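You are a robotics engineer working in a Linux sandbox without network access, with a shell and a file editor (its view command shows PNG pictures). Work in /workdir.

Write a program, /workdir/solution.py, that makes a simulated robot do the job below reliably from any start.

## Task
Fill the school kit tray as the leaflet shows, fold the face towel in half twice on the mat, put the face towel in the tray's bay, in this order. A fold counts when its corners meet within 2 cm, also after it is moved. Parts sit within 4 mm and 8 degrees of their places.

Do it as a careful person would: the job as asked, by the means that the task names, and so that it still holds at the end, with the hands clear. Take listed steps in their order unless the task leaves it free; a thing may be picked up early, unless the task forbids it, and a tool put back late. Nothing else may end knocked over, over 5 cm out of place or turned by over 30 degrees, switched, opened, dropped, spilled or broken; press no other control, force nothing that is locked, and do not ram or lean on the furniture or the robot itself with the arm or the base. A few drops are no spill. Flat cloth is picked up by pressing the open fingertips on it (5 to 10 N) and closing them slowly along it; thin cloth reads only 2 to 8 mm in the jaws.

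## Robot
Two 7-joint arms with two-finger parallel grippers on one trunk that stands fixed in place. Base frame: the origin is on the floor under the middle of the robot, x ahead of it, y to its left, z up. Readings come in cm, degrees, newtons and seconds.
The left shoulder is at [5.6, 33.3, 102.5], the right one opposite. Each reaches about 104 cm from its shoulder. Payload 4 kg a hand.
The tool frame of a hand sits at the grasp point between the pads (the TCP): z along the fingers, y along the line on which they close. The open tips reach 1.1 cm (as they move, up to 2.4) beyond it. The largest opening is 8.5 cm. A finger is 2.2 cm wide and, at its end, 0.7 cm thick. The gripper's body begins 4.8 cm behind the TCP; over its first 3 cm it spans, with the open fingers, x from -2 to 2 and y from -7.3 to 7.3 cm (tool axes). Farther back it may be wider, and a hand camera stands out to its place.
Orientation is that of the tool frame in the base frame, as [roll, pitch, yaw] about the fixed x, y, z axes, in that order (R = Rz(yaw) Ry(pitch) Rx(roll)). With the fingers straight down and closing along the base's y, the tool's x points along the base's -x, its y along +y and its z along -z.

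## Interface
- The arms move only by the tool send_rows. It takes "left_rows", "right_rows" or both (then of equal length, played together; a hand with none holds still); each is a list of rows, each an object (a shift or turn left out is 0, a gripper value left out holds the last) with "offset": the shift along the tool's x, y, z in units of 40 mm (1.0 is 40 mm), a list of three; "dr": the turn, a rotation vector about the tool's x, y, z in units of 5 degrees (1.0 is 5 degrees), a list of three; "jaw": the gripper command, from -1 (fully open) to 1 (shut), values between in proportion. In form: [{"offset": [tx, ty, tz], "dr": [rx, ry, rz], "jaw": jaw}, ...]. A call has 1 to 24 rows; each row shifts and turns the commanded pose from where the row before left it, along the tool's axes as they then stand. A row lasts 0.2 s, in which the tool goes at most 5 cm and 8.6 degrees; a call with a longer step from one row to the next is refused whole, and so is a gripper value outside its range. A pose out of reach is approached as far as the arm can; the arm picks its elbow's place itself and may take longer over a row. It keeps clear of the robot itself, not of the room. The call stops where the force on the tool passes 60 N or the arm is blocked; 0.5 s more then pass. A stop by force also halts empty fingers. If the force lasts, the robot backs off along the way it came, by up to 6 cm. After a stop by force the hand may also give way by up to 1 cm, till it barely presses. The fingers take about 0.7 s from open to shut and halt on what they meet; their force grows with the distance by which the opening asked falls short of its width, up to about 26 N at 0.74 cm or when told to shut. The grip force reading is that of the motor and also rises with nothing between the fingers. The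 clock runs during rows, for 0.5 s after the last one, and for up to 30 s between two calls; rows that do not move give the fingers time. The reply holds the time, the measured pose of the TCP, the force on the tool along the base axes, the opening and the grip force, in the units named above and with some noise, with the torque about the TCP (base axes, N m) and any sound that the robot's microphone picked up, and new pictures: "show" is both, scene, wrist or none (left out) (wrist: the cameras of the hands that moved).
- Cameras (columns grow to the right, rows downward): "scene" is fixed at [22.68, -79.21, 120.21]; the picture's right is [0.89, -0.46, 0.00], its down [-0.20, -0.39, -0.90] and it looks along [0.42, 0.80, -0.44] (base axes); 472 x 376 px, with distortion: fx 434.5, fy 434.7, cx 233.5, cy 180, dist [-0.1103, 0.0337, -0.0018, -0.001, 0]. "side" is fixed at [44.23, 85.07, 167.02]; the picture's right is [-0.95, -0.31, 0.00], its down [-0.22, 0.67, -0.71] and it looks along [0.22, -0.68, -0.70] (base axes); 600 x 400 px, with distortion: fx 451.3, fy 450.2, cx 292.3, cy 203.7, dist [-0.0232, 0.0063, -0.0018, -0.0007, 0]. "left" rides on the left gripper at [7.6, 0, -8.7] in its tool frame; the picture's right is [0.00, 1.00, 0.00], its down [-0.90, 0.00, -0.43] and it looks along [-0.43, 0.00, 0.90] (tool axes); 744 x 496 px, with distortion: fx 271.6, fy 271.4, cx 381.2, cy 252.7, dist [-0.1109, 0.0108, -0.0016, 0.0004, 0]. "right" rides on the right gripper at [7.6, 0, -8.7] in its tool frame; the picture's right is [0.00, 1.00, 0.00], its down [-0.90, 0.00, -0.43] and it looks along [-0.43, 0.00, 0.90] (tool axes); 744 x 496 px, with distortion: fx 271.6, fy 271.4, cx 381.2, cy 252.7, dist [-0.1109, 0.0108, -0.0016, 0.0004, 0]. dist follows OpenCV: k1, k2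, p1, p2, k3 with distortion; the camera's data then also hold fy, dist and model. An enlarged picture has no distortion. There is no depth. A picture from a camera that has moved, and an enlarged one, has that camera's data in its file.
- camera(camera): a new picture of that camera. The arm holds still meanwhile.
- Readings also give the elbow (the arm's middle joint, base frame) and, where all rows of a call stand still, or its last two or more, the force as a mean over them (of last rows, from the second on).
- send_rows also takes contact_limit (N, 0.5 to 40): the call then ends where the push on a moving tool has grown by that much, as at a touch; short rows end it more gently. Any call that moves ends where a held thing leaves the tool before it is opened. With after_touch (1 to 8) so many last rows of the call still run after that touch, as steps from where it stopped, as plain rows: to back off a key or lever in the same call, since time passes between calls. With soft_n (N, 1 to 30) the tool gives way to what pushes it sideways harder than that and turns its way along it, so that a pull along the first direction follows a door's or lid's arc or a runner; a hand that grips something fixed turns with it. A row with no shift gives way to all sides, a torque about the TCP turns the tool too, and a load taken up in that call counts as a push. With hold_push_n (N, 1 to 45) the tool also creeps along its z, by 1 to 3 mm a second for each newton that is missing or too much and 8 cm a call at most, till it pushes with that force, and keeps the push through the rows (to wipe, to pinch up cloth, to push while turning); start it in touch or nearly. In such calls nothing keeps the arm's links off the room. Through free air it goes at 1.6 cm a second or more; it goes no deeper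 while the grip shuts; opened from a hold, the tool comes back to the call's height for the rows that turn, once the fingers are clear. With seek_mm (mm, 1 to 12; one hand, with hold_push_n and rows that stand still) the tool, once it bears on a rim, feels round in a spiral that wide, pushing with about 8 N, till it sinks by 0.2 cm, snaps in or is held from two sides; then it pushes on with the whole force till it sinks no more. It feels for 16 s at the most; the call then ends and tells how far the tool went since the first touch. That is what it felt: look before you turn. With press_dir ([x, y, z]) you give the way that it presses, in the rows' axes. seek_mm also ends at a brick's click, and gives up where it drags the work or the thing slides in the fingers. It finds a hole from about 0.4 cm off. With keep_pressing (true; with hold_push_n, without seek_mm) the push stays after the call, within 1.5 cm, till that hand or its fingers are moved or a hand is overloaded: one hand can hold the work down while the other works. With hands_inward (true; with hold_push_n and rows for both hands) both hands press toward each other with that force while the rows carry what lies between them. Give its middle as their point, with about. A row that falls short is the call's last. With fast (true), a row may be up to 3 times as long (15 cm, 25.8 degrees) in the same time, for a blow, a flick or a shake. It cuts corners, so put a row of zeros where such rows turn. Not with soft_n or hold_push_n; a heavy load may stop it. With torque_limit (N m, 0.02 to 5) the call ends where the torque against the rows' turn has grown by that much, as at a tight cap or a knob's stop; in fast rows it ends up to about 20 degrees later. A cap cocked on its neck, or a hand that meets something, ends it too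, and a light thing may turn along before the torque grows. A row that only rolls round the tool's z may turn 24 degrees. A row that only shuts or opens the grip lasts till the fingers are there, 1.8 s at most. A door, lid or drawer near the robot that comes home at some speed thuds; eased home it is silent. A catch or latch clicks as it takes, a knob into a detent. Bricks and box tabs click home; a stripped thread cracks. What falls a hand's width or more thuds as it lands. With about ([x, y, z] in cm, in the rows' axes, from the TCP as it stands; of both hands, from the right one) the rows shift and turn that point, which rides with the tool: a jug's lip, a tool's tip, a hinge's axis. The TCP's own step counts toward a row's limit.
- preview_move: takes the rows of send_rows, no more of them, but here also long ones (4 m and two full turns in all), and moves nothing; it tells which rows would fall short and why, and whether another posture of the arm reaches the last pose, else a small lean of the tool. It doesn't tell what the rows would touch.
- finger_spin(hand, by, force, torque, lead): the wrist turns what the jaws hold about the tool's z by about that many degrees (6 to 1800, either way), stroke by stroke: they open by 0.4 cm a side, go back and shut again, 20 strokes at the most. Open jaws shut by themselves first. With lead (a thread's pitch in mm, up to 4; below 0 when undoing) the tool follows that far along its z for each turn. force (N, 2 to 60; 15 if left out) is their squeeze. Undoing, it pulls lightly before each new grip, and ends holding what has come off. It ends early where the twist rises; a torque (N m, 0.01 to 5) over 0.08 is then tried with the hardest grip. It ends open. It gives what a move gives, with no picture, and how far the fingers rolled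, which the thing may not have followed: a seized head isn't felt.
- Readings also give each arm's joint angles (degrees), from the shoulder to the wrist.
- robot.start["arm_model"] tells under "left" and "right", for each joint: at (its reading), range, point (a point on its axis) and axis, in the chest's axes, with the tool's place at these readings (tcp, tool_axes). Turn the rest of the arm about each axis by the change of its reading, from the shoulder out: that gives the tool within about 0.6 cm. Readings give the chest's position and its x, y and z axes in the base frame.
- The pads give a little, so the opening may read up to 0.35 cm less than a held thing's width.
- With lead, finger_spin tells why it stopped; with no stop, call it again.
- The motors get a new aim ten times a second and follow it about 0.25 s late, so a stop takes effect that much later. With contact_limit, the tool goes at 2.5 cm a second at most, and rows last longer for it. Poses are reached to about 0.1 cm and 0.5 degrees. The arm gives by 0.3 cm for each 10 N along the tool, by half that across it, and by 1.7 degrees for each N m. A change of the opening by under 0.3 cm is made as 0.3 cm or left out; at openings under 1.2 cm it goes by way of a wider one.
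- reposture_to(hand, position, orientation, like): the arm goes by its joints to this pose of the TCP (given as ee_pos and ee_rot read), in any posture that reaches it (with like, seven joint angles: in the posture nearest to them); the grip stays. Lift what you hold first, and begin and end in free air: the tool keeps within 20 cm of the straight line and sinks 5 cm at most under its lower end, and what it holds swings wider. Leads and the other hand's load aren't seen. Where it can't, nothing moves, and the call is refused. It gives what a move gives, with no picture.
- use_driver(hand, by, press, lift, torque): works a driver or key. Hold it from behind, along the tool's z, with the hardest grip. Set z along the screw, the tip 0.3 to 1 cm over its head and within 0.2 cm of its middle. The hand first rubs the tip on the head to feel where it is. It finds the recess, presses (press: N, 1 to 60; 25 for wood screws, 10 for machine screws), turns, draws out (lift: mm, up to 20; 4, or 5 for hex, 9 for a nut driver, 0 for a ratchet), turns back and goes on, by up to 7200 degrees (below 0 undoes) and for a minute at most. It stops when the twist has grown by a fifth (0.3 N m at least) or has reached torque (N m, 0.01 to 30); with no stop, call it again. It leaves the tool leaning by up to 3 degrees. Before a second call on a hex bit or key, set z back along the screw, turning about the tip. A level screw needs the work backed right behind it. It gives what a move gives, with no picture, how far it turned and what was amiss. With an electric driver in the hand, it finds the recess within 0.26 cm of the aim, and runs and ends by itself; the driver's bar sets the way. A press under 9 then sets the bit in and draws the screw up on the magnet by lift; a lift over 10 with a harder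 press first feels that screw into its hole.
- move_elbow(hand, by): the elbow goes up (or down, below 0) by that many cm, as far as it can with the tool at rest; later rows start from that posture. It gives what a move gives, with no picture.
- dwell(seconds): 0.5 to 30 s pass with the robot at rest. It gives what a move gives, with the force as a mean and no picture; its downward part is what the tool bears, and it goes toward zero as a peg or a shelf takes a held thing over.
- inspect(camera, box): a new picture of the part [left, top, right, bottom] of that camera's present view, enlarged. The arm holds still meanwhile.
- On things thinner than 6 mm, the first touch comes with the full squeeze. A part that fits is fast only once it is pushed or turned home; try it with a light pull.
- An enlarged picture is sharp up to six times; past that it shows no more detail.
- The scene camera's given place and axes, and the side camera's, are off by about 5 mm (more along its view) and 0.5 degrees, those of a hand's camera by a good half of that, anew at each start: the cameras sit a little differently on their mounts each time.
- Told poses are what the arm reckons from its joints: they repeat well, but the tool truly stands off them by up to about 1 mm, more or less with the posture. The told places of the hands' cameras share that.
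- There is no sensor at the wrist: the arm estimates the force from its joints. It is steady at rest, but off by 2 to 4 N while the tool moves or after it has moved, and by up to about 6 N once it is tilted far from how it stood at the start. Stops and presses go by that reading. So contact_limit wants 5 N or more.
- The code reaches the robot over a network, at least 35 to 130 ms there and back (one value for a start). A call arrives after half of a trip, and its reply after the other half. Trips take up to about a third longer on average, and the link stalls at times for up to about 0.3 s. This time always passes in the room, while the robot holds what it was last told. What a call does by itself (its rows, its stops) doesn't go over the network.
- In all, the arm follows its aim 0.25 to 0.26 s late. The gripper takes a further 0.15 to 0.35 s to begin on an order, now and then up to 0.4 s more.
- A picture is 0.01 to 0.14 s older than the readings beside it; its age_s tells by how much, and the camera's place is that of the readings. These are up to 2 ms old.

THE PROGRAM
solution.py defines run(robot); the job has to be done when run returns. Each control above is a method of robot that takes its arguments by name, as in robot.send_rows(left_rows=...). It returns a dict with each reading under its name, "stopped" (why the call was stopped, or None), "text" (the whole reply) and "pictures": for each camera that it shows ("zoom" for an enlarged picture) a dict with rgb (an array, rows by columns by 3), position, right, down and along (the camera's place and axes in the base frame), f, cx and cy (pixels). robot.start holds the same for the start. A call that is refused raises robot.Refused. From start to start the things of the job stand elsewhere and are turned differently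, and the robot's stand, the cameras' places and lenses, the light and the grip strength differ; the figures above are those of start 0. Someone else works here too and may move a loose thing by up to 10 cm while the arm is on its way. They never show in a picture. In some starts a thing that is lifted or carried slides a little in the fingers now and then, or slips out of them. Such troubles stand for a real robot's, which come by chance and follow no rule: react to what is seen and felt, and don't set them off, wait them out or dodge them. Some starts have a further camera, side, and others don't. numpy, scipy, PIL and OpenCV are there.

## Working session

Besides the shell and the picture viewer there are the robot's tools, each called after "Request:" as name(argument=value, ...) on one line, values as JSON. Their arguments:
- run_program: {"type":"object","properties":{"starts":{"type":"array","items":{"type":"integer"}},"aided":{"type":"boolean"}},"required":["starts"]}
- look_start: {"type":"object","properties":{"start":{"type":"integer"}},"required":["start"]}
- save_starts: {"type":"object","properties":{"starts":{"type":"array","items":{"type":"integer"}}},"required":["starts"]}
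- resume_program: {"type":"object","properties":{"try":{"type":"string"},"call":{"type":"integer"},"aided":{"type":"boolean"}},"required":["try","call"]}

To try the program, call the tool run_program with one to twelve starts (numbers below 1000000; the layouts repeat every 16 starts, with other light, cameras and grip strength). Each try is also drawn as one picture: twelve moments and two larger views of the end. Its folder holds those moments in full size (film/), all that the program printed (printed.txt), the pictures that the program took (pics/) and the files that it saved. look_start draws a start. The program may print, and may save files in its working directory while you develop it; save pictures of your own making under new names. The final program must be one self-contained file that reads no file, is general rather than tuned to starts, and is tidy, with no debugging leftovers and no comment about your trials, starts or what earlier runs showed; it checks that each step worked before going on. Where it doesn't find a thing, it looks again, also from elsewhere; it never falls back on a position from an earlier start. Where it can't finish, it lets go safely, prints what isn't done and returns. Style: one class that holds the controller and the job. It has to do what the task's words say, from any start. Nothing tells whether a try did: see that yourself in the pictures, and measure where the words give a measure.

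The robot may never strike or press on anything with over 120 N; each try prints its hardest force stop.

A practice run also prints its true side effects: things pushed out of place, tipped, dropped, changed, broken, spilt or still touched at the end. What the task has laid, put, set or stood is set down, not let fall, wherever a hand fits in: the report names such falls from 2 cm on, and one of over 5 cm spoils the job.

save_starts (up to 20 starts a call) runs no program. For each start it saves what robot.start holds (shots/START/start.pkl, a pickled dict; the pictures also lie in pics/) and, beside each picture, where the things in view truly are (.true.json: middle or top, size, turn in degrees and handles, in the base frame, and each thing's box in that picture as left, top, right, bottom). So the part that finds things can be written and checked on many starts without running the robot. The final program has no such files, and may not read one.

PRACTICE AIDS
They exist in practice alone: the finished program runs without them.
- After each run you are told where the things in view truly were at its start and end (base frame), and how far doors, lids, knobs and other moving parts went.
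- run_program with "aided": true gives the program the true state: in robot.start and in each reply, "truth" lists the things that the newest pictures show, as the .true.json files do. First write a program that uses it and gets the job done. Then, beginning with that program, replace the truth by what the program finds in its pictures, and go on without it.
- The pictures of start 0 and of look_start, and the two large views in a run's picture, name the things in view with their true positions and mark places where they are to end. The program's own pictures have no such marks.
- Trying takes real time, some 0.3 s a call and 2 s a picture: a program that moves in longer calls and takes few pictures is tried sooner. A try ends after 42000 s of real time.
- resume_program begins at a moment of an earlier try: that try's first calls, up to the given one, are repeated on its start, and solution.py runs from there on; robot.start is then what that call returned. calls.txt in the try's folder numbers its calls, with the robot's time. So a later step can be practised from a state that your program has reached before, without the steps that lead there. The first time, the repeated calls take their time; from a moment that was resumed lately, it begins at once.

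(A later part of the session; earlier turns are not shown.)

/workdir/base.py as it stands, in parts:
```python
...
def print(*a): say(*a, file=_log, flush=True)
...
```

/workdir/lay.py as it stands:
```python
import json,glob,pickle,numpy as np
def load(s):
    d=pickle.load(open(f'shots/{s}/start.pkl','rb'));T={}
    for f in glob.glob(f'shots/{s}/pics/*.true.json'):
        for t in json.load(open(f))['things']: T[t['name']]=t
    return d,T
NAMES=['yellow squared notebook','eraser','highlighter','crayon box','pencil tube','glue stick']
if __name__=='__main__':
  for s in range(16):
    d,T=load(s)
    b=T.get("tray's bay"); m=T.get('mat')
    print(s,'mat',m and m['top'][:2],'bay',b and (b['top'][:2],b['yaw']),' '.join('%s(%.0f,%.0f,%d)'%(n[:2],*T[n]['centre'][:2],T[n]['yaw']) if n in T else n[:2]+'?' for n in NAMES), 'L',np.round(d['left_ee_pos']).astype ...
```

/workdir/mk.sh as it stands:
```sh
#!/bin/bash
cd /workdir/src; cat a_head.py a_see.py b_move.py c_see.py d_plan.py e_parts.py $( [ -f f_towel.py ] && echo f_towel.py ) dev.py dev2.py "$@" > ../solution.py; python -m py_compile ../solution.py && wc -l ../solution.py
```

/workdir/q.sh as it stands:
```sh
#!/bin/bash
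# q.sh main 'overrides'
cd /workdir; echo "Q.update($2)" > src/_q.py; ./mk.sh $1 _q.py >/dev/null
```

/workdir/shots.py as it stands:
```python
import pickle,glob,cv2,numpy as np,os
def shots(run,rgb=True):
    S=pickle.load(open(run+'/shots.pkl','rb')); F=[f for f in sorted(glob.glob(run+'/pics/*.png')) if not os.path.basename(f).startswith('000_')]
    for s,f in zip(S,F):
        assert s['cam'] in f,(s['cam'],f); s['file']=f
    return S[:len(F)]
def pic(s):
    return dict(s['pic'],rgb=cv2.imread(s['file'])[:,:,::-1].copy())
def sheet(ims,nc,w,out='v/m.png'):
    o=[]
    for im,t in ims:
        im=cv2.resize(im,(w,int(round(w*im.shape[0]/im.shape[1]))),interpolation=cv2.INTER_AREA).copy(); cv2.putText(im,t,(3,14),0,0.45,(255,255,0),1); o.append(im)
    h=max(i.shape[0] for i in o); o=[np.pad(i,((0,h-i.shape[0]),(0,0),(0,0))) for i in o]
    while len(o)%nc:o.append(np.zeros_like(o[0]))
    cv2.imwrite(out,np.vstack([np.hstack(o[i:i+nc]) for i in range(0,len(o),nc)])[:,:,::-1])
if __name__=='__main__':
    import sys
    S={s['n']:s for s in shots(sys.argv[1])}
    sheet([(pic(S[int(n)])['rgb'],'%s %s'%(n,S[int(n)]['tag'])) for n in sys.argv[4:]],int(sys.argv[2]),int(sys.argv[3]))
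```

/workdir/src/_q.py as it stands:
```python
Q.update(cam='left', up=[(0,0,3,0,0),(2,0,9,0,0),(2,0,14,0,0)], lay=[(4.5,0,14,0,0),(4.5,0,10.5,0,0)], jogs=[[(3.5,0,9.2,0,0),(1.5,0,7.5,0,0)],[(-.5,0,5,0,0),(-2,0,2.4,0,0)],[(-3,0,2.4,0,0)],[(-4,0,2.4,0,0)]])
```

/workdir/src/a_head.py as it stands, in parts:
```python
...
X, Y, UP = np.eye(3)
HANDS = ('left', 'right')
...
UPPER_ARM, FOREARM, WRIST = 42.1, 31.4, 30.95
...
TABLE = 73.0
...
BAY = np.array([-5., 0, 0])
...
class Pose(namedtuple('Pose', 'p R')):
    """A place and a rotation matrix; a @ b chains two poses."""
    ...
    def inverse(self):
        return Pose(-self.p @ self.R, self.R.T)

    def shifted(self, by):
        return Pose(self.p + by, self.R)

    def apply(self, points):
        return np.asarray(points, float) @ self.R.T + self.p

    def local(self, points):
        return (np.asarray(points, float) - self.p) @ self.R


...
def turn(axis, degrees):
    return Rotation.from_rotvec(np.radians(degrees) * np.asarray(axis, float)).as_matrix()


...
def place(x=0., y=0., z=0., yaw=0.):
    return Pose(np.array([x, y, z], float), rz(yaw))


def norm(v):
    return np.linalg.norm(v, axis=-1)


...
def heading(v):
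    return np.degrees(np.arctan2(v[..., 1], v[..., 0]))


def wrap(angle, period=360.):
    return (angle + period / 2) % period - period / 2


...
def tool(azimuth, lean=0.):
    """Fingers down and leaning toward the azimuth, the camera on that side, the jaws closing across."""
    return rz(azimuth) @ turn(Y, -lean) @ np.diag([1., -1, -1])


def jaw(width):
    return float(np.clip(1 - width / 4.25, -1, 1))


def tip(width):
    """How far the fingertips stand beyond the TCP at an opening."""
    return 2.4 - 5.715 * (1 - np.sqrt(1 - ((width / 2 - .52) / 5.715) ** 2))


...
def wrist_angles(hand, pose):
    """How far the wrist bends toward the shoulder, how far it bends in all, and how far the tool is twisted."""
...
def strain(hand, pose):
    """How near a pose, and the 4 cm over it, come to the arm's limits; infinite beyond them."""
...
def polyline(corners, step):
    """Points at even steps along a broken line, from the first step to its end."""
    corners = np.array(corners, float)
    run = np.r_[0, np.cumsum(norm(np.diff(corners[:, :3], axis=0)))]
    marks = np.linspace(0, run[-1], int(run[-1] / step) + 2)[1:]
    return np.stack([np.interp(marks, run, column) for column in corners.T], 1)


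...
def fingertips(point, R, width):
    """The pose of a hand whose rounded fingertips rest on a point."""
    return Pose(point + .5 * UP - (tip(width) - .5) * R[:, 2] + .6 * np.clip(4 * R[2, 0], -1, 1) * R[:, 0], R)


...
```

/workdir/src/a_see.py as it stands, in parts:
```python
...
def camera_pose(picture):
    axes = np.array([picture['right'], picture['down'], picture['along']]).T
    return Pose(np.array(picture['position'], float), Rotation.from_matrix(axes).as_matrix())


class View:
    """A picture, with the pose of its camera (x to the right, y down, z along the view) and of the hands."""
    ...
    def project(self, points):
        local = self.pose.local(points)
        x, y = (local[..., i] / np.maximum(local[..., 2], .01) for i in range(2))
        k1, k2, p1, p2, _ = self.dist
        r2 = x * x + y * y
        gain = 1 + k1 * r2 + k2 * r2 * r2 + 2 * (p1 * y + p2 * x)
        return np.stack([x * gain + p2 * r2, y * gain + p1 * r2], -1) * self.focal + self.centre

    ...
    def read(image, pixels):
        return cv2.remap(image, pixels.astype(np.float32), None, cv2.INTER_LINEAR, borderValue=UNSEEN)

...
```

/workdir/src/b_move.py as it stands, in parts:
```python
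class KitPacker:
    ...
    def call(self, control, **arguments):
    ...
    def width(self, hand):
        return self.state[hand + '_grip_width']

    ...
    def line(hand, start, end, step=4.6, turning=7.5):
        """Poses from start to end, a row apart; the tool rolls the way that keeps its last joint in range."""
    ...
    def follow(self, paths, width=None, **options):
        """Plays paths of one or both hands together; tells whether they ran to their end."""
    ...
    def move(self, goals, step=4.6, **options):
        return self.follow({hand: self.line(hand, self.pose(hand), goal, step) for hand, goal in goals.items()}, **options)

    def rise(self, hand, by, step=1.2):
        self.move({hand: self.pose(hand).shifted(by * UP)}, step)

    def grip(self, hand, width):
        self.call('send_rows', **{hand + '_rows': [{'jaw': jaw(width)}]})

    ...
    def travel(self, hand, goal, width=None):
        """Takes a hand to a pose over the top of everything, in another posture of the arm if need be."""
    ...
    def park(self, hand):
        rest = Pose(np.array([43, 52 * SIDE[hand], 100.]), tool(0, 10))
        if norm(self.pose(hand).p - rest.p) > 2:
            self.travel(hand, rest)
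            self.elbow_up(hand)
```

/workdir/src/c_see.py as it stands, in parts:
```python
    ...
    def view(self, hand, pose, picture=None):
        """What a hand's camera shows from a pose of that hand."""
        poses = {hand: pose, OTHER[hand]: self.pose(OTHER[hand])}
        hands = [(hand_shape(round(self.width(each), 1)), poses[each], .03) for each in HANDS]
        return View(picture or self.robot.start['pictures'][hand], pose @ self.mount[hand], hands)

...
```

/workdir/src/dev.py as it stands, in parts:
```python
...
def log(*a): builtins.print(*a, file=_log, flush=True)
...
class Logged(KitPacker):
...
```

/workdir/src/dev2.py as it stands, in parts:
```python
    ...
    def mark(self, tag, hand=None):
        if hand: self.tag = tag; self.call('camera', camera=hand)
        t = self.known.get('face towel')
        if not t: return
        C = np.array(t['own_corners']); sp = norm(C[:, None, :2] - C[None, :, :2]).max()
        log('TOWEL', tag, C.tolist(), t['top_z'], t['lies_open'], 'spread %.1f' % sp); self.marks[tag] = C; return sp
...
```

```bash
cd /workdir/src; cat x5.py x6.py x7.py; cat ../ed.py ../pv.py ../tstat.py
```

```text
def rel(b, tag, R, hand=None):
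    b.mark(tag, hand); C = b.marks[tag]
    d = (C - C[0]) @ R
    sp = norm(C[:, None, :2] - C[None, :, :2]).max()
    print('%-7s' % tag, 'c1', d[1, :2].round(1), 'c2', d[2, :2].round(1), 'c3', d[3, :2].round(1), 'sp %.1f' % sp, 'w', b.width(hand or 'right'), 'top', b.known['face towel']['top_z'])

def tips(frame, A, B, axes):
    """pose and width for trailing tip A and leading tip B (x, z)"""
    d = np.subtract(A, B); w = norm(d); t = np.degrees(np.arctan2(d[1], d[0])); m = np.add(A, B) / 2
    return fingertips(frame.apply([m[0], 0, m[1]]), frame.R @ turn(Y, -t) @ axes, w), w

def play(b, hand, frame, keys, axes, n):
    keys = np.array(keys, float); ts = np.linspace(0, len(keys) - 1, n + 1)[1:]
    pts = np.stack([np.interp(ts, range(len(keys)), c) for c in keys.T], 1)
    steps = [tips(frame, p[:2], p[2:], axes) for p in pts]
    rows = []
    for pose, w in steps:
        some = b.rows(hand, [pose]); b.aim[hand] = pose
        some[0]['jaw'] = jaw(w); rows += some
    b.call('send_rows', **{hand + '_rows': rows})
    b.aim[hand] = steps[-1][0]

def run(robot):
    import traceback
    st = dict(robot.start); st['pictures'] = {h: robot.camera(camera=h)['pictures'][h] for h in HANDS}
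    class R2:
        start = st; Refused = robot.Refused
        def __getattr__(s, k): return getattr(robot, k)
    b = Logged(R2()); hand = 'right'
    try:
        b.call('camera', camera=hand)
        t = b.known["tray's bay"]; yaw = wrap(t['yaw'] + 90, 180)
        b.bench = b.tray = place(*t['top'][:2], TABLE, yaw) @ place(5)
        hand = Q.get('hand', 'right'); cam = Q.get('cam', hand)
        outline = b.outline(b.view(cam, b.pose(cam), st['pictures'][cam]), 1.8)
        (x, y), _, angle = cv2.minAreaRect(outline[:, :2].astype(np.float32))
        frame = place(x, y, TABLE, yaw + 90 + wrap(angle - yaw - 90, 90)); size = np.ptp(frame.local(outline), axis=0)[:2]
        rel(b, 'before', frame.R)
        axes = tool(-90, Q['lean'])
        spot = frame @ place(-size[0] / 2); d, h = Q['d'], Q['h']
        A, B = (d, h), (Q['b0'], Q['bz'])
        pose, w = tips(spot, A, B, axes)
        b.travel(hand, pose.shifted(4 * UP), width=w)
        b.move({hand: pose}, 1.)
        A1, B1 = Q['A1'], Q['B1']
        play(b, hand, spot, [A + B] + Q['mid'] + [A1 + B1], axes, 10)
        aim = b.aim[hand]; b.grip(hand, 0); b.aim[hand] = aim
        rel(b, 'pinched', frame.R, hand)
        tilt0 = np.degrees(np.arctan2(A1[1] - B1[1], A1[0] - B1[0])); m = np.add(A1, B1) / 2
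        bay = b.tray @ place(*BAY, 90); x, hi = Q['x'], Q['hi']
        keys = [(*p, tl) for p, tl in zip(way(spot, (m[0], 0, m[1]), (m[0] - 1, 0, hi)) + way(bay, (Q['xa'], 0, hi), (4, 0, Q['h2']), (x + 2.5, 0, 5), (x + .7, 0, 2.7), (x, 0, Q['z'])),
                                         (tilt0, Q['tc'], Q['tc'], Q['tc'], Q['tl'], Q['tl'], Q['tl']))]
        b.follow({hand: [fingertips(v[:3], rz(v[3]) @ turn(Y, -v[4]) @ axes, 1.6) for v in polyline(keys, Q['step'])]})
        rel(b, 'laid', bay.R, hand)
        here = b.pose(hand); o = Q['open']
        b.move({hand: here.shifted(bay.R @ [-o / 2, 0, .3])}, .5, width=1.6 + o)
        b.move({hand: b.pose(hand).shifted(bay.R @ [-1, 0, 6])}, 1.2)
        rel(b, 'final', bay.R, hand)
    except Exception as e:
        log(traceback.format_exc()); print('ERROR', repr(e))
Q = dict(mid=[], lean=10, d=3.2, h=1.7, b0=-1.5, bz=.25, A1=(3.2, 1.7), B1=(1.5, 1.1), x=-4.5, hi=9, xa=14, h2=9, z=1.9, tc=18, tl=15, step=1.6, open=2.5)
def rel(b, tag, F, hand=None):
    b.mark(tag, hand); C = b.marks[tag]
    d = (C - C[0]) @ F.R
    sp = norm(C[:, None, :2] - C[None, :, :2]).max()
    print('%-7s' % tag, 'c0', F.local(C[0])[:2].round(1), 'z%.1f' % (C[0, 2] - 73), 'c1', d[1].round(1), 'c2', d[2].round(1), 'c3', d[3].round(1), 'sp %.1f' % sp, 'w', b.width(hand or 'right'), 'top', b.known['face towel']['top_z'])

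def run(robot):
    import traceback
    st = dict(robot.start); st['pictures'] = {h: robot.camera(camera=h)['pictures'][h] for h in HANDS}
    class R2:
        start = st; Refused = robot.Refused
        def __getattr__(s, k): return getattr(robot, k)
    b = Logged(R2()); hand = Q.get('hand', 'right'); cam = Q.get('cam', hand)
    try:
        b.call('camera', camera=cam)
        t = b.known["tray's bay"]; yaw = wrap(t['yaw'] + 90, 180)
        b.bench = b.tray = place(*t['top'][:2], TABLE, yaw) @ place(5)
        outline = b.outline(b.view(cam, b.pose(cam), st['pictures'][cam]), 1.8)
        (x, y), _, angle = cv2.minAreaRect(outline[:, :2].astype(np.float32))
        frame = place(x, y, TABLE, yaw + 90 + wrap(angle - yaw - 90, 90)); size = np.ptp(frame.local(outline), axis=0)[:2]
        if Q.get('all'): rel(b, 'before', frame)
        if cam != hand: b.park(cam)
        axes = tool(-90, Q['lean']); w = Q['w']
        spot = frame @ place(w / 2 - Q['off'] - size[0] / 2, Q['y'])
        ax0 = turn(Y, -Q['t0']) @ axes
        b.travel(hand, fingertips(spot.p + 5 * UP, frame.R @ ax0, w), width=w)
        b.move({hand: fingertips(spot.p + 1.6 * UP, frame.R @ ax0, w)}, 2.)
        n = Q['n']; R = b.pose(hand).R
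        rows = [{}] * 3 + [{'jaw': jaw(o), 'offset': (frame.R[:, 0] @ R * Q['drag'] / n / 4).tolist()} for o in np.linspace(w, 0, n + 1)[1:]]
        b.call('send_rows', **{hand + '_rows': rows}, hold_push_n=Q['force'], press_dir=(-R[2]).tolist())
        if Q.get('all'): rel(b, 'pinched', frame, hand)
        b.rise(hand, 2, 1.)
        bay = b.tray @ place(*BAY, 90); spot = spot @ place(Q['drag'])
        def go(keys, step):
            b.follow({hand: [b.within_reach(hand, fingertips(v[:3], rz(v[3]) @ turn(Y, -v[4]) @ axes, 1.6)) for v in polyline(keys, step)]})
        def K(f, pts): return [(*f.apply(p[:3]), heading(f.R[:, 0]) + p[3], p[4]) for p in pts]
        go(K(spot, Q['up']) + K(bay, Q['lay']), Q['step'])
        rel(b, 'laid', bay, hand)
        last = Q['lay'][-1]
        for i, jog in enumerate(Q['jogs']):
            go(K(bay, [last] + jog), Q['step']); last = jog[-1]
            rel(b, 'jog%d' % i, bay, hand)
        b.move({hand: b.pose(hand).shifted(bay.R @ Q['rel'])}, .6, width=Q['open'])
        b.move({hand: b.pose(hand).shifted(bay.R @ [0, 0, 6])}, 1.5)
        rel(b, 'final', bay, hand)
    except Exception as e:
        log(traceback.format_exc()); print('ERROR', repr(e))
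Q = dict(lean=10, w=8.4, off=.5, y=0, t0=0, n=4, drag=0, force=10, step=1.6, up=[(0, 0, 3, 0, 0), (-1.5, 0, 9, 0, 0)],
         lay=[(14, 0, 9, 0, 0), (4, 0, 9, 0, 0), (0, 0, 5, 0, 0), (-1.8, 0, 2.5, 0, 0), (-2.5, 0, 2, 0, 0)],
         jogs=[[(0, 0, 2, 0, 0)], [(2, 0, 2, 0, 0)], [(2, -2, 2, 0, 0)]], rel=[-1.2, 0, .6], open=5.5)
def rel(b, tag, F, hand=None):
    b.mark(tag, hand); C = b.marks[tag]
    d = (C - C[0]) @ F.R
    sp = norm(C[:, None, :2] - C[None, :, :2]).max()
    print('%-7s' % tag, 'c0', F.local(C[0])[:2].round(1), 'c1', d[1, :2].round(1), 'c2', d[2, :2].round(1), 'c3', d[3, :2].round(1), 'sp %.1f' % sp, 'w', b.width(hand or 'right'), 'top', b.known['face towel']['top_z'])

def tips(frame, A, B, axes):
    """pose and width for trailing tip A and leading tip B (x, z)"""
    d = np.subtract(A, B); w = norm(d); t = np.degrees(np.arctan2(d[1], d[0])); m = np.add(A, B) / 2
    return fingertips(frame.apply([m[0], 0, m[1]]), frame.R @ turn(Y, -t) @ axes, w), w

def play(b, hand, frame, keys, axes, n):
    keys = np.array(keys, float); ts = np.linspace(0, len(keys) - 1, n + 1)[1:]
    pts = np.stack([np.interp(ts, range(len(keys)), c) for c in keys.T], 1)
    steps = [tips(frame, p[:2], p[2:], axes) for p in pts]
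    rows = []
    for pose, w in steps:
        some = b.rows(hand, [pose]); b.aim[hand] = pose
        some[0]['jaw'] = jaw(w); rows += some
    b.call('send_rows', **{hand + '_rows': rows})
    b.aim[hand] = steps[-1][0]

def run(robot):
    import traceback
    st = dict(robot.start); st['pictures'] = {h: robot.camera(camera=h)['pictures'][h] for h in HANDS}
    class R2:
        start = st; Refused = robot.Refused
        def __getattr__(s, k): return getattr(robot, k)
    b = Logged(R2()); hand = Q.get('hand', 'right'); cam = Q.get('cam', hand)
    try:
        b.call('camera', camera=cam)
        t = b.known["tray's bay"]; yaw = wrap(t['yaw'] + 90, 180)
        b.bench = b.tray = place(*t['top'][:2], TABLE, yaw) @ place(5)
        outline = b.outline(b.view(cam, b.pose(cam), st['pictures'][cam]), 1.8)
        (x, y), _, angle = cv2.minAreaRect(outline[:, :2].astype(np.float32))
        frame = place(x, y, TABLE, yaw + 90 + wrap(angle - yaw - 90, 90)); size = np.ptp(frame.local(outline), axis=0)[:2]
        if Q.get('all'): rel(b, 'before', frame)
        if cam != hand: b.park(cam)
        frame = frame @ place(yaw=180); axes = tool(90, Q['lean'])
        spot = frame @ place(-size[0] / 2, Q['y']); keys = Q['keys']
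        pose, w = tips(spot, keys[0][:2], keys[0][2:], axes)
        b.travel(hand, pose.shifted(4 * UP), width=w)
        b.move({hand: pose}, 1.)
        play(b, hand, spot, keys, axes, Q['n'])
        aim = b.aim[hand]; b.grip(hand, 0); b.aim[hand] = aim
        rel(b, 'pinched', frame, hand)
        bay = b.tray @ place(*BAY, -90)
        def go(keys, step):
            b.follow({hand: [b.within_reach(hand, fingertips(v[:3], rz(v[3]) @ turn(Y, -v[4]) @ axes, 1.6)) for v in polyline(keys, step)]})
        def K(f, pts): return [(*f.apply(p[:3]), heading(f.R[:, 0]) + p[3], p[4]) for p in pts]
        go(K(spot, Q['up']) + K(bay, Q['lay']), Q['step'])
        rel(b, 'laid', bay, hand)
        b.move({hand: b.pose(hand).shifted(bay.R @ Q['rel'])}, .6, width=Q['open'])
        b.move({hand: b.pose(hand).shifted(bay.R @ [-1, 0, 6])}, 1.5)
        rel(b, 'final', bay, hand)
    except Exception as e:
        log(traceback.format_exc()); print('ERROR', repr(e))
Q = dict(lean=10, y=0, n=8, keys=[(4.2, 1.3, -1, .15), (4.2, 1.3, .8, .15), (4.2, 1.3, 2.6, .5)], step=2,
         up=[(3.4, 0, 1, 0, 25), (4, 0, 7, 0, 15), (9, 0, 14, 0, 0), (12, 0, 18, 0, 0)],
         lay=[(7, 0, 18, 0, 0), (7, 0, 14, 0, 0), (2, 0, 10, 0, 10), (-2.5, 0, 4, 0, 18), (-4, 0, 1.8, 0, 18)], rel=[-1.2, 0, .3], open=4.2)
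def edit(p, *pairs):
    p='/workdir/src/'+p; s=open(p).read()
    for a,b in pairs:
        assert s.count(a)==1,(p,a,s.count(a)); s=s.replace(a,b)
    open(p,'w').write(s)
def method(p,name,text):
    """replace a method (or top-level function) by text"""
    import re
    p='/workdir/src/'+p; s=open(p).read()
    m=re.search(r'^((?: {4})?)(@\w+[^\n]*\n\1)?def %s\('%name,s,re.M); ind=m[1]
    e=re.compile(r'\n\n+(?=%s\S)'%ind).search(s,m.end())
    end=e.start() if e else len(s.rstrip('\n'))
    new=s[:m.start()]+text.strip('\n')+s[end:] if text.strip() else s[:m.start()].rstrip('\n')+s[end:]
    open(p,'w').write(new)
import sys,glob,cv2
from shots import sheet
run,nc,w=sys.argv[1:4]
F=[f for k in sys.argv[4:] for f in sorted(glob.glob('runs/%s/%s*.png'%(run,k if '/' in k else 'pics/'+k)))]
sheet([(cv2.imread(f)[:,:,::-1],f.split('/')[-1]) for f in F],int(nc),int(w))
import sys,re,glob,numpy as np,ast
np.set_printoptions(suppress=True,precision=1,formatter={'float':lambda x:'%4.1f'%x})
keys=[a for a in sys.argv[1:] if not a[0].isdigit()]
for d in [d for a in sys.argv[1:] if a[0].isdigit() for d in sorted(glob.glob('runs/%s_*'%a),key=lambda s:int(s.split('start')[1]))]:
    L=open(d+'/log.txt').read().split('\n'); st=int(d.split('start')[1])
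    P=next((ast.literal_eval(l[2:]) for l in L if l.startswith('P ')),{})
    T=[(m[1],np.array(ast.literal_eval(m[2])),i) for i,l in enumerate(L) for m in [re.match(r'TOWEL (\S+) (\[\[.*\]\])',l)] if m]
    out='%3d L%-2d %s'%(st,st%16,' '.join('%s=%g'%(k,P[k]) for k in keys))
    cl=[(float(m[1]),i) for i,l in enumerate(L) for m in [re.search(r'cloth .* yaw (\S+)',l)] if m]
    tray=[float(m[1]) for l in L for m in [re.search(r'tray .* yaw (\S+)',l)] if m]
    order=None
    for tag,C,i in T:
        if tag=='seen0.5': C0=C; continue
        yaw=[y for y,j in cl if j<i][-1] if tag in('seen1.0','seen1.8','pinched') else tray[-1]+90
        a=np.radians(yaw); R=np.array([[np.cos(a),-np.sin(a)],[np.sin(a),np.cos(a)]]); c=C[:,:2]@R
        if tag=='seen1.0':
            moved=np.argsort(-np.linalg.norm(C-C0,axis=1))[:2]; rest=[k for k in range(4) if k not in moved]
            t0,t1=sorted(moved,key=lambda k:-c[k,0]); b3,b2=sorted(rest,key=lambda k:-c[k,0]); order=[t0,t1,b2,b3]
            sg=np.sign((C[:,:2].mean(0)-C0[:,:2].mean(0))@R[:,1]+0)
            sg=np.sign(((C[moved]-C0[moved])[:,:2].mean(0))@R[:,1])
            f=np.array([1,sg]); out+=' | f1 0-3%s 1-2%s'%((c[t0]-c[b3])*f,(c[t1]-c[b2])*f); continue
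        if order is None or tag in('pinched','laid'): continue
        c=c[order]*f; sp=np.linalg.norm(c[:,None]-c[None],axis=2).max()
        out+=' | %s%s%s%s %.1f'%(tag[-3:],*(c[1:]-c[0]),sp)
    print(out, *[l[10:] for l in L if l.startswith('<run')])
```

```bash
cd /workdir; cat tplan.py | head -30; cat te.py | head -30; ls shots | head -50; ls runs | tail -20
```

```text
import sys,time
exec(open("src/a_head.py").read()+'class Job:\n    held={}\n'+open('src/d_plan.py').read())
from lay import load,NAMES
np.set_printoptions(precision=1,suppress=True)
pull=float(sys.argv[1])
for s in map(int,sys.argv[2:]):
    d,T=load(s); j=Job(); b=T["tray's bay"]; j.bench=place(*b['top'][:2],TABLE,b['yaw']+90)@place(5)
    j.tray=j.bench@place(-pull)
    places={p:place(*T[n]['centre'][:2],T[n]['foot_top_z'][0],T[n]['yaw']+90) for p,n in zip(LEAFLET_ORDER,NAMES)}
    j.stand=places[NOTEBOOK]; out=[];t0=time.time()
    for p in LEAFLET_ORDER:
        c,legs=j.plan(p,j.tray,places)
        out.append('%s %.0f '%(p.name[:2],c)+'+'.join('%s%d/%d%s'%(l.hand[0].upper(),l.grip.lean,heading((l.target@l.grip.tool).R[:,1])+90,('s%g'%l.grip.skew if l.grip.skew else '')+('_' if l.grip.cost-(l.grip.lean/40)**2-l.grip.width/3>1 and p is not NOTEBOOK else '')) for l in legs or [] if l)+('T' if legs and len(legs)>1 and legs[0].target.p[2]==TABLE else ''))
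        places[p]=j.seat(p)
    print(s,' | '.join(out),'%.0fs'%(time.time()-t0),flush=True)
import sys,numpy as np,cv2
from shots import *
exec(open('src/a_head.py').read()+open('src/a_see.py').read())
np.set_printoptions(suppress=True,precision=2)
for st in (18,19,20,21,23,25,26,29):
    S=shots('runs/024_start%d'%st); s=[s for s in S if s['tag']=='see towel'][0]
    p=pic(s); v=View(p,camera_pose(p),[]); T=Pose(*s['tray']); out=[]
    us=np.arange(-24,-12,.05)
    for vv in (-5,15,25,35,45,55):
        px=v.project(T.apply([(u,vv,0) for u in us]))[None]
        m=v.read((v.colours['beige']|v.colours['mat']|v.colours['pink']|v.colours['teal']).astype(np.float32),px)[0]; g=v.read(v.colours['mat'].astype(np.float32),px)[0]
        l=v.read(v.rgb.astype(np.float32).sum(2),px)[0]; d=np.convolve(l,np.r_[np.ones(4),-np.ones(4)],'same'); d[:8]=0; d[us>-17]=0
        out.append('%.1f/%s'%(us[d.argmax()],'%.1f'%us[g>.5][0] if (g>.5).any() else '-'))
    print(st,out)
0
1
10
101
11
117
12
13
133
14
149
15
165
181
2
21
3
37
4
5
53
6
69
7
8
85
9
019_start19
019_start20
019_start23
019_start25
020_start19
021_start19
022_start19
023_start19
024_start18
024_start19
024_start20
024_start21
024_start23
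024_start25
024_start26
024_start29
025_start19
026_start19
027_start29
028_start29
```

```bash
cd /workdir; cat > tedge.py <<'E'
import sys
exec(open("src/a_head.py").read())
from lay import load,NAMES
np.set_printoptions(precision=1,suppress=True)
for s in range(16):
    d,T=load(s); b=T["tray's bay"]; bench=place(*b['top'][:2],TABLE,b['yaw']+90)@place(5)
    out=[]
    for hand in HANDS:
      for tilt in (45,):
        best=[]
        for side in (-90,90):
          for lean in range(-40,41,10):
            c=0
            for p,t in (([-21,27,0],tilt),([-21,27,16],0),([-6,0,16],0),([-9.5,0,2],25)):
                pose=Pose(bench.apply(p),bench.R@turn(Y,-t)@tool(side,lean)); c+=strain(hand,pose)
            pose=Pose(bench.apply([-21,27,0]),bench.R@turn(Y,-tilt)@tool(side,lean))
            best.append((c+(lean/20)**2,side,lean,np.array(wrist_angles(hand,pose)),pose.p-WRIST*pose.R[:,2]))
        c,side,lean,w,wr=min(best,key=lambda x:x[0]); out.append('%s %.1f side %d lean %d %s wrist %s'%(hand[0],c,side,lean,w,wr))
    print(s,bench.p[:2],'%.0f'%heading(bench.R[:,0]),bench.apply([-21,27,0])[:2],*out,sep=' | ')
E
python tedge.py
```

```text
0 | [ 70.6 -31. ] | 0 | [49.6 -4. ] | l inf side -90 lean -40 [77.2 81.8 17.3] wrist [ 32.8 -23.9  89.8] | r 2.5 side 90 lean -30 [ 37.1  59.9 -35.7] wrist [30.6 11.5 92. ]
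1 | [ 70.6 -36. ] | 0 | [49.6 -9. ] | l inf side -90 lean -40 [89.6 89.7 10.1] wrist [ 32.8 -28.9  89.8] | r 4.1 side 90 lean -40 [ 49.7  67.  -33. ] wrist [32.8 10.9 89.8]
2 | [78.9 20.9] | 45 | [45.  25.2] | l inf side -90 lean -40 [73.8 77.2 38. ] wrist [47.2 -0.7 89.8] | r inf side -90 lean -40 [-15.3  46.7  28.2] wrist [47.2 -0.7 89.8]
3 | [ 70.6 -36. ] | 0 | [49.6 -9. ] | l inf side -90 lean -40 [89.6 89.7 10.1] wrist [ 32.8 -28.9  89.8] | r 4.1 side 90 lean -40 [ 49.7  67.  -33. ] wrist [32.8 10.9 89.8]
4 | [ 70.6 -26. ] | 0 | [49.6  1. ] | l inf side -90 lean -40 [66.4 75.4 23.5] wrist [ 32.8 -18.9  89.8] | r 2.7 side 90 lean -20 [ 24.3  52.7 -39.9] wrist [29.  11.6 93.6]
5 | [ 70.6 -21. ] | 0 | [49.6  6. ] | l inf side -90 lean -40 [56.  69.9 29.4] wrist [ 32.8 -13.9  89.8] | r 1.4 side 90 lean -20 [ 34.3  56.7 -32.2] wrist [29.  16.6 93.6]
6 | [78.9 20.9] | 45 | [45.  25.2] | l inf side -90 lean -40 [73.8 77.2 38. ] wrist [47.2 -0.7 89.8] | r inf side -90 lean -40 [-15.3  46.7  28.2] wrist [47.2 -0.7 89.8]
7 | [78.9 20.9] | 45 | [45.  25.2] | l inf side -90 lean -40 [73.8 77.2 38. ] wrist [47.2 -0.7 89.8] | r inf side -90 lean -40 [-15.3  46.7  28.2] wrist [47.2 -0.7 89.8]
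8 | [ 70.6 -31. ] | 0 | [49.6 -4. ] | l inf side -90 lean -40 [77.2 81.8 17.3] wrist [ 32.8 -23.9  89.8] | r 2.5 side 90 lean -30 [ 37.1  59.9 -35.7] wrist [30.6 11.5 92. ]
9 | [78.9 20.9] | 45 | [45.  25.2] | l inf side -90 lean -40 [73.8 77.2 38. ] wrist [47.2 -0.7 89.8] | r inf side -90 lean -40 [-15.3  46.7  28.2] wrist [47.2 -0.7 89.8]
10 | [ 70.6 -36. ] | 0 | [49.6 -9. ] | l inf side -90 lean -40 [89.6 89.7 10.1] wrist [ 32.8 -28.9  89.8] | r 4.1 side 90 lean -40 [ 49.7  67.  -33. ] wrist [32.8 10.9 89.8]
11 | [ 70.6 -31. ] | 0 | [49.6 -4. ] | l inf side -90 lean -40 [77.2 81.8 17.3] wrist [ 32.8 -23.9  89.8] | r 2.5 side 90 lean -30 [ 37.1  59.9 -35.7] wrist [30.6 11.5 92. ]
12 | [ 70.6 -31. ] | 0 | [49.6 -4. ] | l inf side -90 lean -40 [77.2 81.8 17.3] wrist [ 32.8 -23.9  89.8] | r 2.5 side 90 lean -30 [ 37.1  59.9 -35.7] wrist [30.6 11.5 92. ]
13 | [ 70.6 -26. ] | 0 | [49.6  1. ] | l inf side -90 lean -40 [66.4 75.4 23.5] wrist [ 32.8 -18.9  89.8] | r 2.7 side 90 lean -20 [ 24.3  52.7 -39.9] wrist [29.  11.6 93.6]
14 | [ 70.6 -26. ] | 0 | [49.6  1. ] | l inf side -90 lean -40 [66.4 75.4 23.5] wrist [ 32.8 -18.9  89.8] | r 2.7 side 90 lean -20 [ 24.3  52.7 -39.9] wrist [29.  11.6 93.6]
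15 | [ 70.6 -31. ] | 0 | [49.6 -4. ] | l inf side -90 lean -40 [77.2 81.8 17.3] wrist [ 32.8 -23.9  89.8] | r 2.5 side 90 lean -30 [ 37.1  59.9 -35.7] wrist [30.6 11.5 92. ]
```

View /workdir/start0/pics/000_side.png

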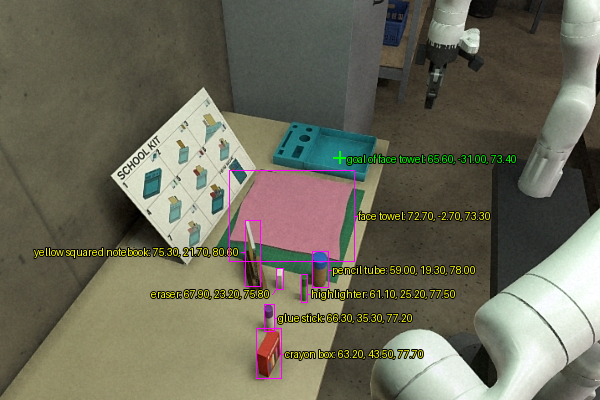

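```bash
cd /workdir; cat > tedge.py <<'E'
import sys
exec(open("src/a_head.py").read())
from lay import load,NAMES
np.set_printoptions(precision=0,suppress=True)
for s in (0,1,4,5,2):
    d,T=load(s); b=T["tray's bay"]; bench=place(*b['top'][:2],TABLE,b['yaw']+90)@place(5)
    for hand in HANDS:
      for v in (22,27,33):
        for tilt in (45,):
          out=[]
          for yaw in (0,90,-90):
            best=[]
            for side in (-90,90):
              for lean in range(-40,41,10):
                bay=bench@place(*BAY,yaw)
                poses=[Pose(f.apply(p),f.R@turn(Y,-t)@tool(side,lean)) for f,p,t in ((bench,[-21,v,0],tilt),(bench,[-21,v,16],15),(bay,[3,0,16],15),(bay,[-4.5,0,2],25))]
                c=[strain(hand,p) for p in poses]
                best.append((np.minimum(c,100).sum()+(lean/20)**2,side,lean,np.minimum(c,100),np.array(wrist_angles(hand,poses[0]))))
            c,side,lean,cs,w=min(best,key=lambda x:x[0]); out.append('y%d %.0f s%d l%d %s %s'%(yaw,c,side,lean,cs,w))
          print(s,hand[0],v,*out,sep=' | ')
E
python tedge.py
```

```text
0 | l | 22 | y0 200 s-90 l-10 [  0.   0. 100. 100.] [17. 47. 41.] | y90 200 s-90 l-10 [  0.   0. 100. 100.] [17. 47. 41.] | y-90 104 s-90 l-20 [  0.   0. 100.   3.] [40. 60. 28.]
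0 | l | 27 | y0 201 s-90 l-20 [  0.   0. 100. 100.] [30. 55. 35.] | y90 201 s-90 l-20 [  0.   0. 100. 100.] [30. 55. 35.] | y-90 104 s-90 l-30 [  0.   0. 100.   1.] [54. 68. 25.]
0 | l | 33 | y0 201 s-90 l-20 [  0.   0. 100. 100.] [18. 51. 45.] | y90 201 s-90 l-20 [  0.   0. 100. 100.] [18. 51. 45.] | y-90 104 s-90 l-30 [  0.   0. 100.   1.] [41. 62. 33.]
0 | r | 22 | y0 2 s90 l-30 [0. 0. 0. 0.] [ 26.  56. -43.] | y90 101 s-90 l-10 [100.   1.   0.   0.] [-55.  57.  74.] | y-90 100 s90 l0 [100.   0.   0.   0.] [-38.  48. -94.]
0 | r | 27 | y0 2 s90 l-30 [0. 0. 0. 0.] [ 37.  60. -36.] | y90 102 s-90 l-10 [100.   1.   0.   0.] [-46.  50.  77.] | y-90 100 s90 l0 [100.   0.   0.   0.] [-28.  43. -87.]
0 | r | 33 | y0 2 s90 l-30 [0. 0. 0. 0.] [ 50.  66. -28.] | y90 103 s-90 l-10 [100.   2.   0.   0.] [-35.  43.  83.] | y-90 100 s90 l0 [100.   0.   0.   0.] [-17.  40. -75.]
1 | l | 22 | y0 200 s-90 l-10 [  0.   0. 100. 100.] [27. 51. 32.] | y90 200 s-90 l-10 [  0.   0. 100. 100.] [27. 51. 32.] | y-90 108 s-90 l-20 [  0.   1. 100.   6.] [51. 65. 20.]
1 | l | 27 | y0 200 s-90 l-10 [  0.   0. 100. 100.] [17. 47. 41.] | y90 200 s-90 l-10 [  0.   0. 100. 100.] [17. 47. 41.] | y-90 106 s-90 l-30 [  0.   2. 100.   2.] [64. 74. 19.]
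1 | l | 33 | y0 201 s-90 l-20 [  0.   0. 100. 100.] [28. 54. 37.] | y90 201 s-90 l-20 [  0.   0. 100. 100.] [28. 54. 37.] | y-90 105 s-90 l-30 [  0.   0. 100.   2.] [52. 67. 26.]
1 | r | 22 | y0 4 s90 l-40 [0. 0. 0. 0.] [ 39.  63. -39.] | y90 102 s-90 l-10 [100.   1.   0.   0.] [-63.  64.  74.] | y-90 100 s90 l0 [100.   0.   0.   0.] [-49.  54. -99.]
1 | r | 27 | y0 4 s90 l-40 [0. 0. 0. 0.] [ 50.  67. -33.] | y90 102 s-90 l-10 [100.   1.   0.   0.] [-55.  57.  74.] | y-90 100 s90 l0 [100.   0.   0.   0.] [-38.  48. -94.]
1 | r | 33 | y0 4 s90 l-40 [0. 0. 0. 0.] [ 62.  73. -26.] | y90 102 s-90 l-10 [100.   2.   0.   0.] [-44.  49.  77.] | y-90 12 s90 l-20 [0. 0. 7. 4.] [ 16.  50. -46.]
4 | l | 22 | y0 109 s-90 l30 [100.   1.   4.   2.] [-60.  60. 117.] | y90 201 s-90 l-20 [  0.   0. 100. 100.] [30. 55. 35.] | y-90 11 s-90 l-30 [0. 0. 5. 4.] [54. 68. 25.]
4 | l | 27 | y0 110 s-90 l30 [100.   2.   4.   2.] [-66.  66. 115.] | y90 201 s-90 l-20 [  0.   0. 100. 100.] [20. 51. 43.] | y-90 11 s-90 l-30 [0. 0. 5. 4.] [43. 63. 32.]
4 | l | 33 | y0 110 s-90 l30 [100.   2.   4.   2.] [-71.  72. 111.] | y90 202 s-90 l-30 [  0.   0. 100. 100.] [31. 58. 40.] | y-90 11 s-90 l-30 [0. 0. 5. 4.] [31. 58. 40.]
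4 | r | 22 | y0 2 s90 l-30 [0. 0. 0. 0.] [ 37.  60. -36.] | y90 102 s-90 l-10 [100.   1.   0.   0.] [-46.  50.  77.] | y-90 100 s90 l0 [100.   0.   0.   0.] [-28.  43. -87.]
4 | r | 27 | y0 2 s90 l-30 [0. 0. 0. 0.] [ 47.  64. -29.] | y90 102 s-90 l-10 [100.   2.   0.   0.] [-37.  44.  82.] | y-90 100 s90 l0 [100.   0.   0.   0.] [-19.  40. -77.]
4 | r | 33 | y0 3 s90 l-30 [0. 0. 0. 0.] [ 60.  71. -21.] | y90 103 s-90 l-10 [100.   3.   0.   0.] [-26.  39.  92.] | y-90 2 s90 l-10 [0. 0. 0. 1.] [ 14.  46. -44.]
5 | l | 22 | y0 105 s-90 l20 [100.   0.   4.   0.] [-55.  56. 111.] | y90 201 s-90 l-20 [  0.   0. 100. 100.] [20. 51. 43.] | y-90 104 s-90 l-30 [  0.   0.   2. 100.] [43. 63. 32.]
5 | l | 27 | y0 105 s-90 l20 [100.   0.   4.   0.] [-63.  63. 111.] | y90 202 s-90 l-30 [  0.   0. 100. 100.] [33. 58. 39.] | y-90 104 s-90 l-30 [  0.   0.   2. 100.] [33. 58. 39.]
5 | l | 33 | y0 105 s-90 l20 [100.   1.   4.   0.] [-70.  70. 108.] | y90 202 s-90 l-30 [  0.   0. 100. 100.] [20. 54. 48.] | y-90 104 s-90 l-30 [  0.   0.   2. 100.] [20. 54. 48.]
5 | r | 22 | y0 1 s90 l-20 [0. 0. 0. 0.] [ 24.  53. -40.] | y90 102 s-90 l-10 [100.   2.   0.   0.] [-37.  44.  82.] | y-90 100 s90 l0 [100.   0.   0.   0.] [-19.  40. -77.]
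5 | r | 27 | y0 1 s90 l-20 [0. 0. 0. 0.] [ 34.  57. -32.] | y90 103 s-90 l-10 [100.   3.   0.   0.] [-28.  40.  90.] | y-90 6 s90 l-10 [1. 0. 1. 3.] [ 12.  46. -46.]
5 | r | 33 | y0 1 s90 l-20 [0. 0. 0. 0.] [ 47.  63. -23.] | y90 103 s-90 l-10 [100.   3.   0.   0.] [-18.  36. 102.] | y-90 5 s90 l-10 [0. 0. 1. 3.] [ 23.  50. -35.]
2 | l | 22 | y0 100 s-90 l10 [100.   0.   0.   0.] [-19.  47. 105.] | y90 200 s-90 l-10 [  0.   0. 100. 100.] [28. 51. 62.] | y-90 101 s-90 l-10 [  0.   0.   1. 100.] [28. 51. 62.]
2 | l | 27 | y0 100 s-90 l10 [100.   0.   0.   0.] [-29.  51. 118.] | y90 200 s-90 l-10 [  0.   0. 100. 100.] [20. 48. 72.] | y-90 101 s-90 l-10 [  0.   0.   1. 100.] [20. 48. 72.]
2 | l | 33 | y0 102 s-90 l0 [100.   0.   2.   0.] [-16.  47. 111.] | y90 201 s-90 l-20 [  0.   0. 100. 100.] [29. 50. 67.] | y-90 102 s-90 l-20 [  0.   0.   1. 100.] [29. 50. 67.]
2 | r | 22 | y0 108 s90 l-40 [  0.   1. 100.   3.] [ 20.  58. -13.] | y90 110 s-90 l40 [100.   3.   0.   3.] [ 20.  58. 167.] | y-90 107 s90 l30 [100.   1.   3.   1.] [ -18.   39. -144.]
2 | r | 27 | y0 106 s90 l-30 [  1.   1. 100.   1.] [ 11.  49. -17.] | y90 112 s-90 l40 [100.   5.   0.   3.] [ 31.  62. 172.] | y-90 107 s90 l30 [100.   1.   3.   1.] [ -22.   38. -141.]
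2 | r | 33 | y0 107 s90 l-30 [  0.   4. 100.   1.] [ 22.  53. -11.] | y90 206 s90 l-30 [  0.   4. 100. 100.] [ 22.  53. -11.] | y-90 107 s90 l30 [100.   1.   3.   1.] [ -24.   35. -139.]
```

```bash
cd /workdir; cat > src/x9.py <<'E'
def rel(b, tag, F, hand=None, peek=None):
    b.mark(tag, hand)
    if peek is not None:
        pic = b.robot.start['pictures']['scene']; v = View(pic, camera_pose(pic), []); c = v.project(peek)
        b.call('inspect', camera='scene', box=[int(x) for x in np.r_[np.clip(c - [62, 50], 0, 999), c + [62, 50]]]); b.mark(tag)
    C = b.marks[tag]
    d = (C - C[0]) @ F.R
    sp = norm(C[:, None, :2] - C[None, :, :2]).max()
    print('%-7s' % tag, 'c0', F.local(C[0])[:2].round(1), 'c1', d[1, :2].round(1), 'c2', d[2, :2].round(1), 'c3', d[3, :2].round(1), 'sp %.1f' % sp, 'w', b.width(Q.get('hand', 'right')), 'top', b.known['face towel']['top_z'])

def under(frame, axes, x, z, tilt, width):
    R = frame.R @ turn(Y, -tilt) @ axes
    across = frame.R @ turn(Y, -tilt) @ X
    return Pose(frame.apply([x, 0, z]) + across * width / 2 - tip(width) * R[:, 2], R)

def play(b, hand, frame, axes, keys, n):
    keys = np.array(keys, float); ts = np.linspace(0, len(keys) - 1, n + 1)[1:]
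    pts = np.stack([np.interp(ts, range(len(keys)), c) for c in keys.T], 1)
    rows = []
    for p in pts:
        pose = under(frame, axes, *p)
        some = b.rows(hand, [pose]); b.aim[hand] = pose
        some[0]['jaw'] = jaw(p[3]); rows += some
    b.call('send_rows', **{hand + '_rows': rows})

def run(robot):
    import traceback
    st = dict(robot.start); st['pictures'] = {h: robot.camera(camera=h)['pictures'][h] for h in HANDS + ('scene',)}
    class R2:
        start = st; Refused = robot.Refused
        def __getattr__(s, k): return getattr(robot, k)
    b = Logged(R2()); hand = Q.get('hand', 'right'); cam = Q.get('cam', hand)
    try:
        b.call('camera', camera=cam)
        t = b.known["tray's bay"]; yaw = wrap(t['yaw'] + 90, 180)
        b.bench = b.tray = place(*t['top'][:2], TABLE, yaw) @ place(5)
        outline = b.outline(b.view(cam, b.pose(cam), st['pictures'][cam]), 1.8)
        (x, y), _, angle = cv2.minAreaRect(outline[:, :2].astype(np.float32))
        frame = place(x, y, TABLE, yaw + wrap(angle - yaw, 90)); size = np.ptp(frame.local(outline), axis=0)[:2]
        rel(b, 'before', b.bench); log('towel', b.bench.local(frame.p), size)
        if cam != hand: b.park(cam)
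        edge = b.bench @ place(-18.9, b.bench.local(frame.p)[1] + Q['dv'])
        axes = tool(0, 0); w = Q['w']
        b.travel(hand, fingertips(frame.p + 5 * UP, frame.R @ axes, w), width=w)
        b.move({hand: fingertips(frame.p + 2.2 * UP, frame.R @ axes, w)}, 2.)
        here = b.pose(hand); goal = edge @ place(size[0] / 2 - Q['over']) @ frame.inverse() @ here
        rows = [{}] * 3 + b.rows(hand, b.line(hand, here, goal, 1.2))
        b.call('send_rows', **{hand + '_rows': rows}, hold_push_n=Q['force'])
        b.rise(hand, 2, 1.); b.rise(hand, 5, 3.)
        rel(b, 'dragged', edge, peek=edge.p)
        axes = tool(Q['side'], Q['lean']); keys = Q['keys']
        first = under(edge, axes, *keys[0]); high = first.shifted(8 * UP)
        b.follow({hand: b.line(hand, b.pose(hand), high) + b.line(hand, high, first, 2.5)}, width=8.5)
        play(b, hand, edge, axes, keys[:-1], Q['n'])
        if Q.get('all'): rel(b, 'under', edge, peek=edge.p)
        play(b, hand, edge, axes, keys[-2:], 6)
        b.grip(hand, 0)
        rel(b, 'clamped', edge, peek=edge.p)
        bay = b.tray @ place(*BAY)
        def K(f, pts): return [(*f.apply([p[0], 0, p[1]]), heading(f.R[:, 0]), p[2]) for p in pts]
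        def go(keys, step):
            b.follow({hand: [under(place(*v[:4]), axes, 0, 0, v[4], 1.6) for v in polyline(keys, step)]})
        go(K(edge, [keys[-1][:3]] + Q['up']) + K(bay, Q['lay'][:2]), Q['step'])
        if Q.get('all'): rel(b, 'hung', bay, peek=bay.p + 6 * UP)
        go(K(bay, Q['lay'][1:]), Q['step2'])
        rel(b, 'laid', bay, peek=bay.p)
        last = (*Q['lay'][-1], 1.6)
        play(b, hand, bay, axes, [last, last[:3] + (Q['open'],)], 3)
        play(b, hand, bay, axes, [last[:3] + (Q['open'],)] + [k + (Q['open'],) for k in Q['out']], 8)
        rel(b, 'final', bay, peek=bay.p)
    except Exception as e:
        log(traceback.format_exc()); print('ERROR', repr(e))
Q = dict(dv=0, w=7, over=4.5, force=8, side=90, lean=-20, n=10, step=2, step2=1.3, open=4,
         keys=[(-8, -2.5, 55, 8.5), (-1.5, -2.5, 55, 8.5), (-1.3, .3, 48, 8.5), (-1.3, .3, 45, 1.8)],
         up=[(0, 6, 40), (4, 14, 25), (6, 19, 20)], lay=[(5, 19, 20), (5, 14, 20), (1, 9, 30), (-3, 5, 40), (-4.8, 2.2, 45)], out=[(-8, 5.4, 45), (-9, 10, 45)], all=1)
E
./q.sh x9.py "" 
```

```text
(no output)
```

Request:
resume_program(try="019_start19", call=55, aided=true)

```text
start 19: the program ran to its end; ended at 141 s after 24 calls; force stops 0; side effects: none; picture: runs/029_start19/film.png
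truly, at the start (base frame, cm): crayon box middle [65.9, 22.9, 77.7], turned -142.0 degrees; yellow squared notebook middle [84.7, 19.8, 80.6], turned -121.0 degrees; eraser middle [76.1, 23.3, 75.8], turned -97.0 degrees; pencil tube middle [64.7, 15.3, 78.0], turned -20.0 degrees; glue stick middle [67.1, 31.4, 77.2], turned -101.0 degrees; highlighter middle [55.4, 26.0, 77.5], turned -110.0 degrees; face towel middle [72.0, -6.9, 73.3], its own corners [[58.3, 10.6, 73.3], [54.7, -19.4, 73.4], [84.8, -23.7, 73.3], [88.4, 6.3, 73.6]], 100% lying open; mat top [71.6, -4.5, 73.0], turned -90.0 degrees; tray's bay top [65.6, -36.0, 73.4], turned -90.0 degrees; kit tray middle [70.6, -36.0, 74.7], turned -90.0 degrees
truly, at the end (base frame, cm): crayon box middle [65.9, 22.9, 77.7], turned -142.0 degrees; yellow squared notebook middle [84.7, 19.8, 80.6], turned -121.0 degrees; eraser middle [76.1, 23.3, 75.8], turned -97.0 degrees; pencil tube middle [64.7, 15.3, 78.0], turned -20.0 degrees; glue stick middle [67.1, 31.4, 77.2], turned -101.0 degrees; highlighter middle [55.4, 26.0, 77.5], turned -110.0 degrees; face towel middle [62.6, -36.1, 74.8], its own corners [[67.1, -28.2, 74.1], [70.0, -28.6, 74.1], [69.8, -29.7, 75.0], [66.4, -29.8, 73.7]], 25% lying open; mat top [71.6, -4.5, 73.0], turned -90.0 degrees; tray's bay top [63.1, -36.0, 73.4], turned -89.0 degrees; kit tray middle [68.1, -35.9, 74.7], turned -89.0 degrees; tall riser middle [18.0, 80.5, 79.0], turned 0.0 degrees
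before  c0 [ 3.5 43. ] c1 [0.7 0. ] c2 [-0.1 -1.1] c3 [-0.2 -0.4] sp 1.4 w 8.53 top 76.5
dragged c0 [10.7  7.3] c1 [0.7 0. ] c2 [ 0.  -1.1] c3 [-0.2 -0.4] sp 1.3 w 6.99 top 76.0
under   c0 [10.7  7.3] c1 [0.7 0. ] c2 [ 0.  -1.1] c3 [-0.1 -0.4] sp 1.3 w 8.53 top 76.7
clamped c0 [9.5 7.7] c1 [0.7 0. ] c2 [ 0.1 -1.2] c3 [-0.1 -0.4] sp 1.3 w 1.33 top 77.3
hung    c0 [5.4 7.2] c1 [2.2 0.1] c2 [ 3.6 -0.7] c3 [-0.6 -0.9] sp 4.2 w 1.28 top 90.2
laid    c0 [4.1 7.7] c1 [ 2.8 -0.4] c2 [ 2.3 -1.5] c3 [-0.7 -1.6] sp 3.7 w 1.19 top 78.9
final   c0 [1.5 7.8] c1 [ 2.9 -0.4] c2 [ 2.7 -1.5] c3 [-0.7 -1.6] sp 3.8 w 4.03 top 76.7
```

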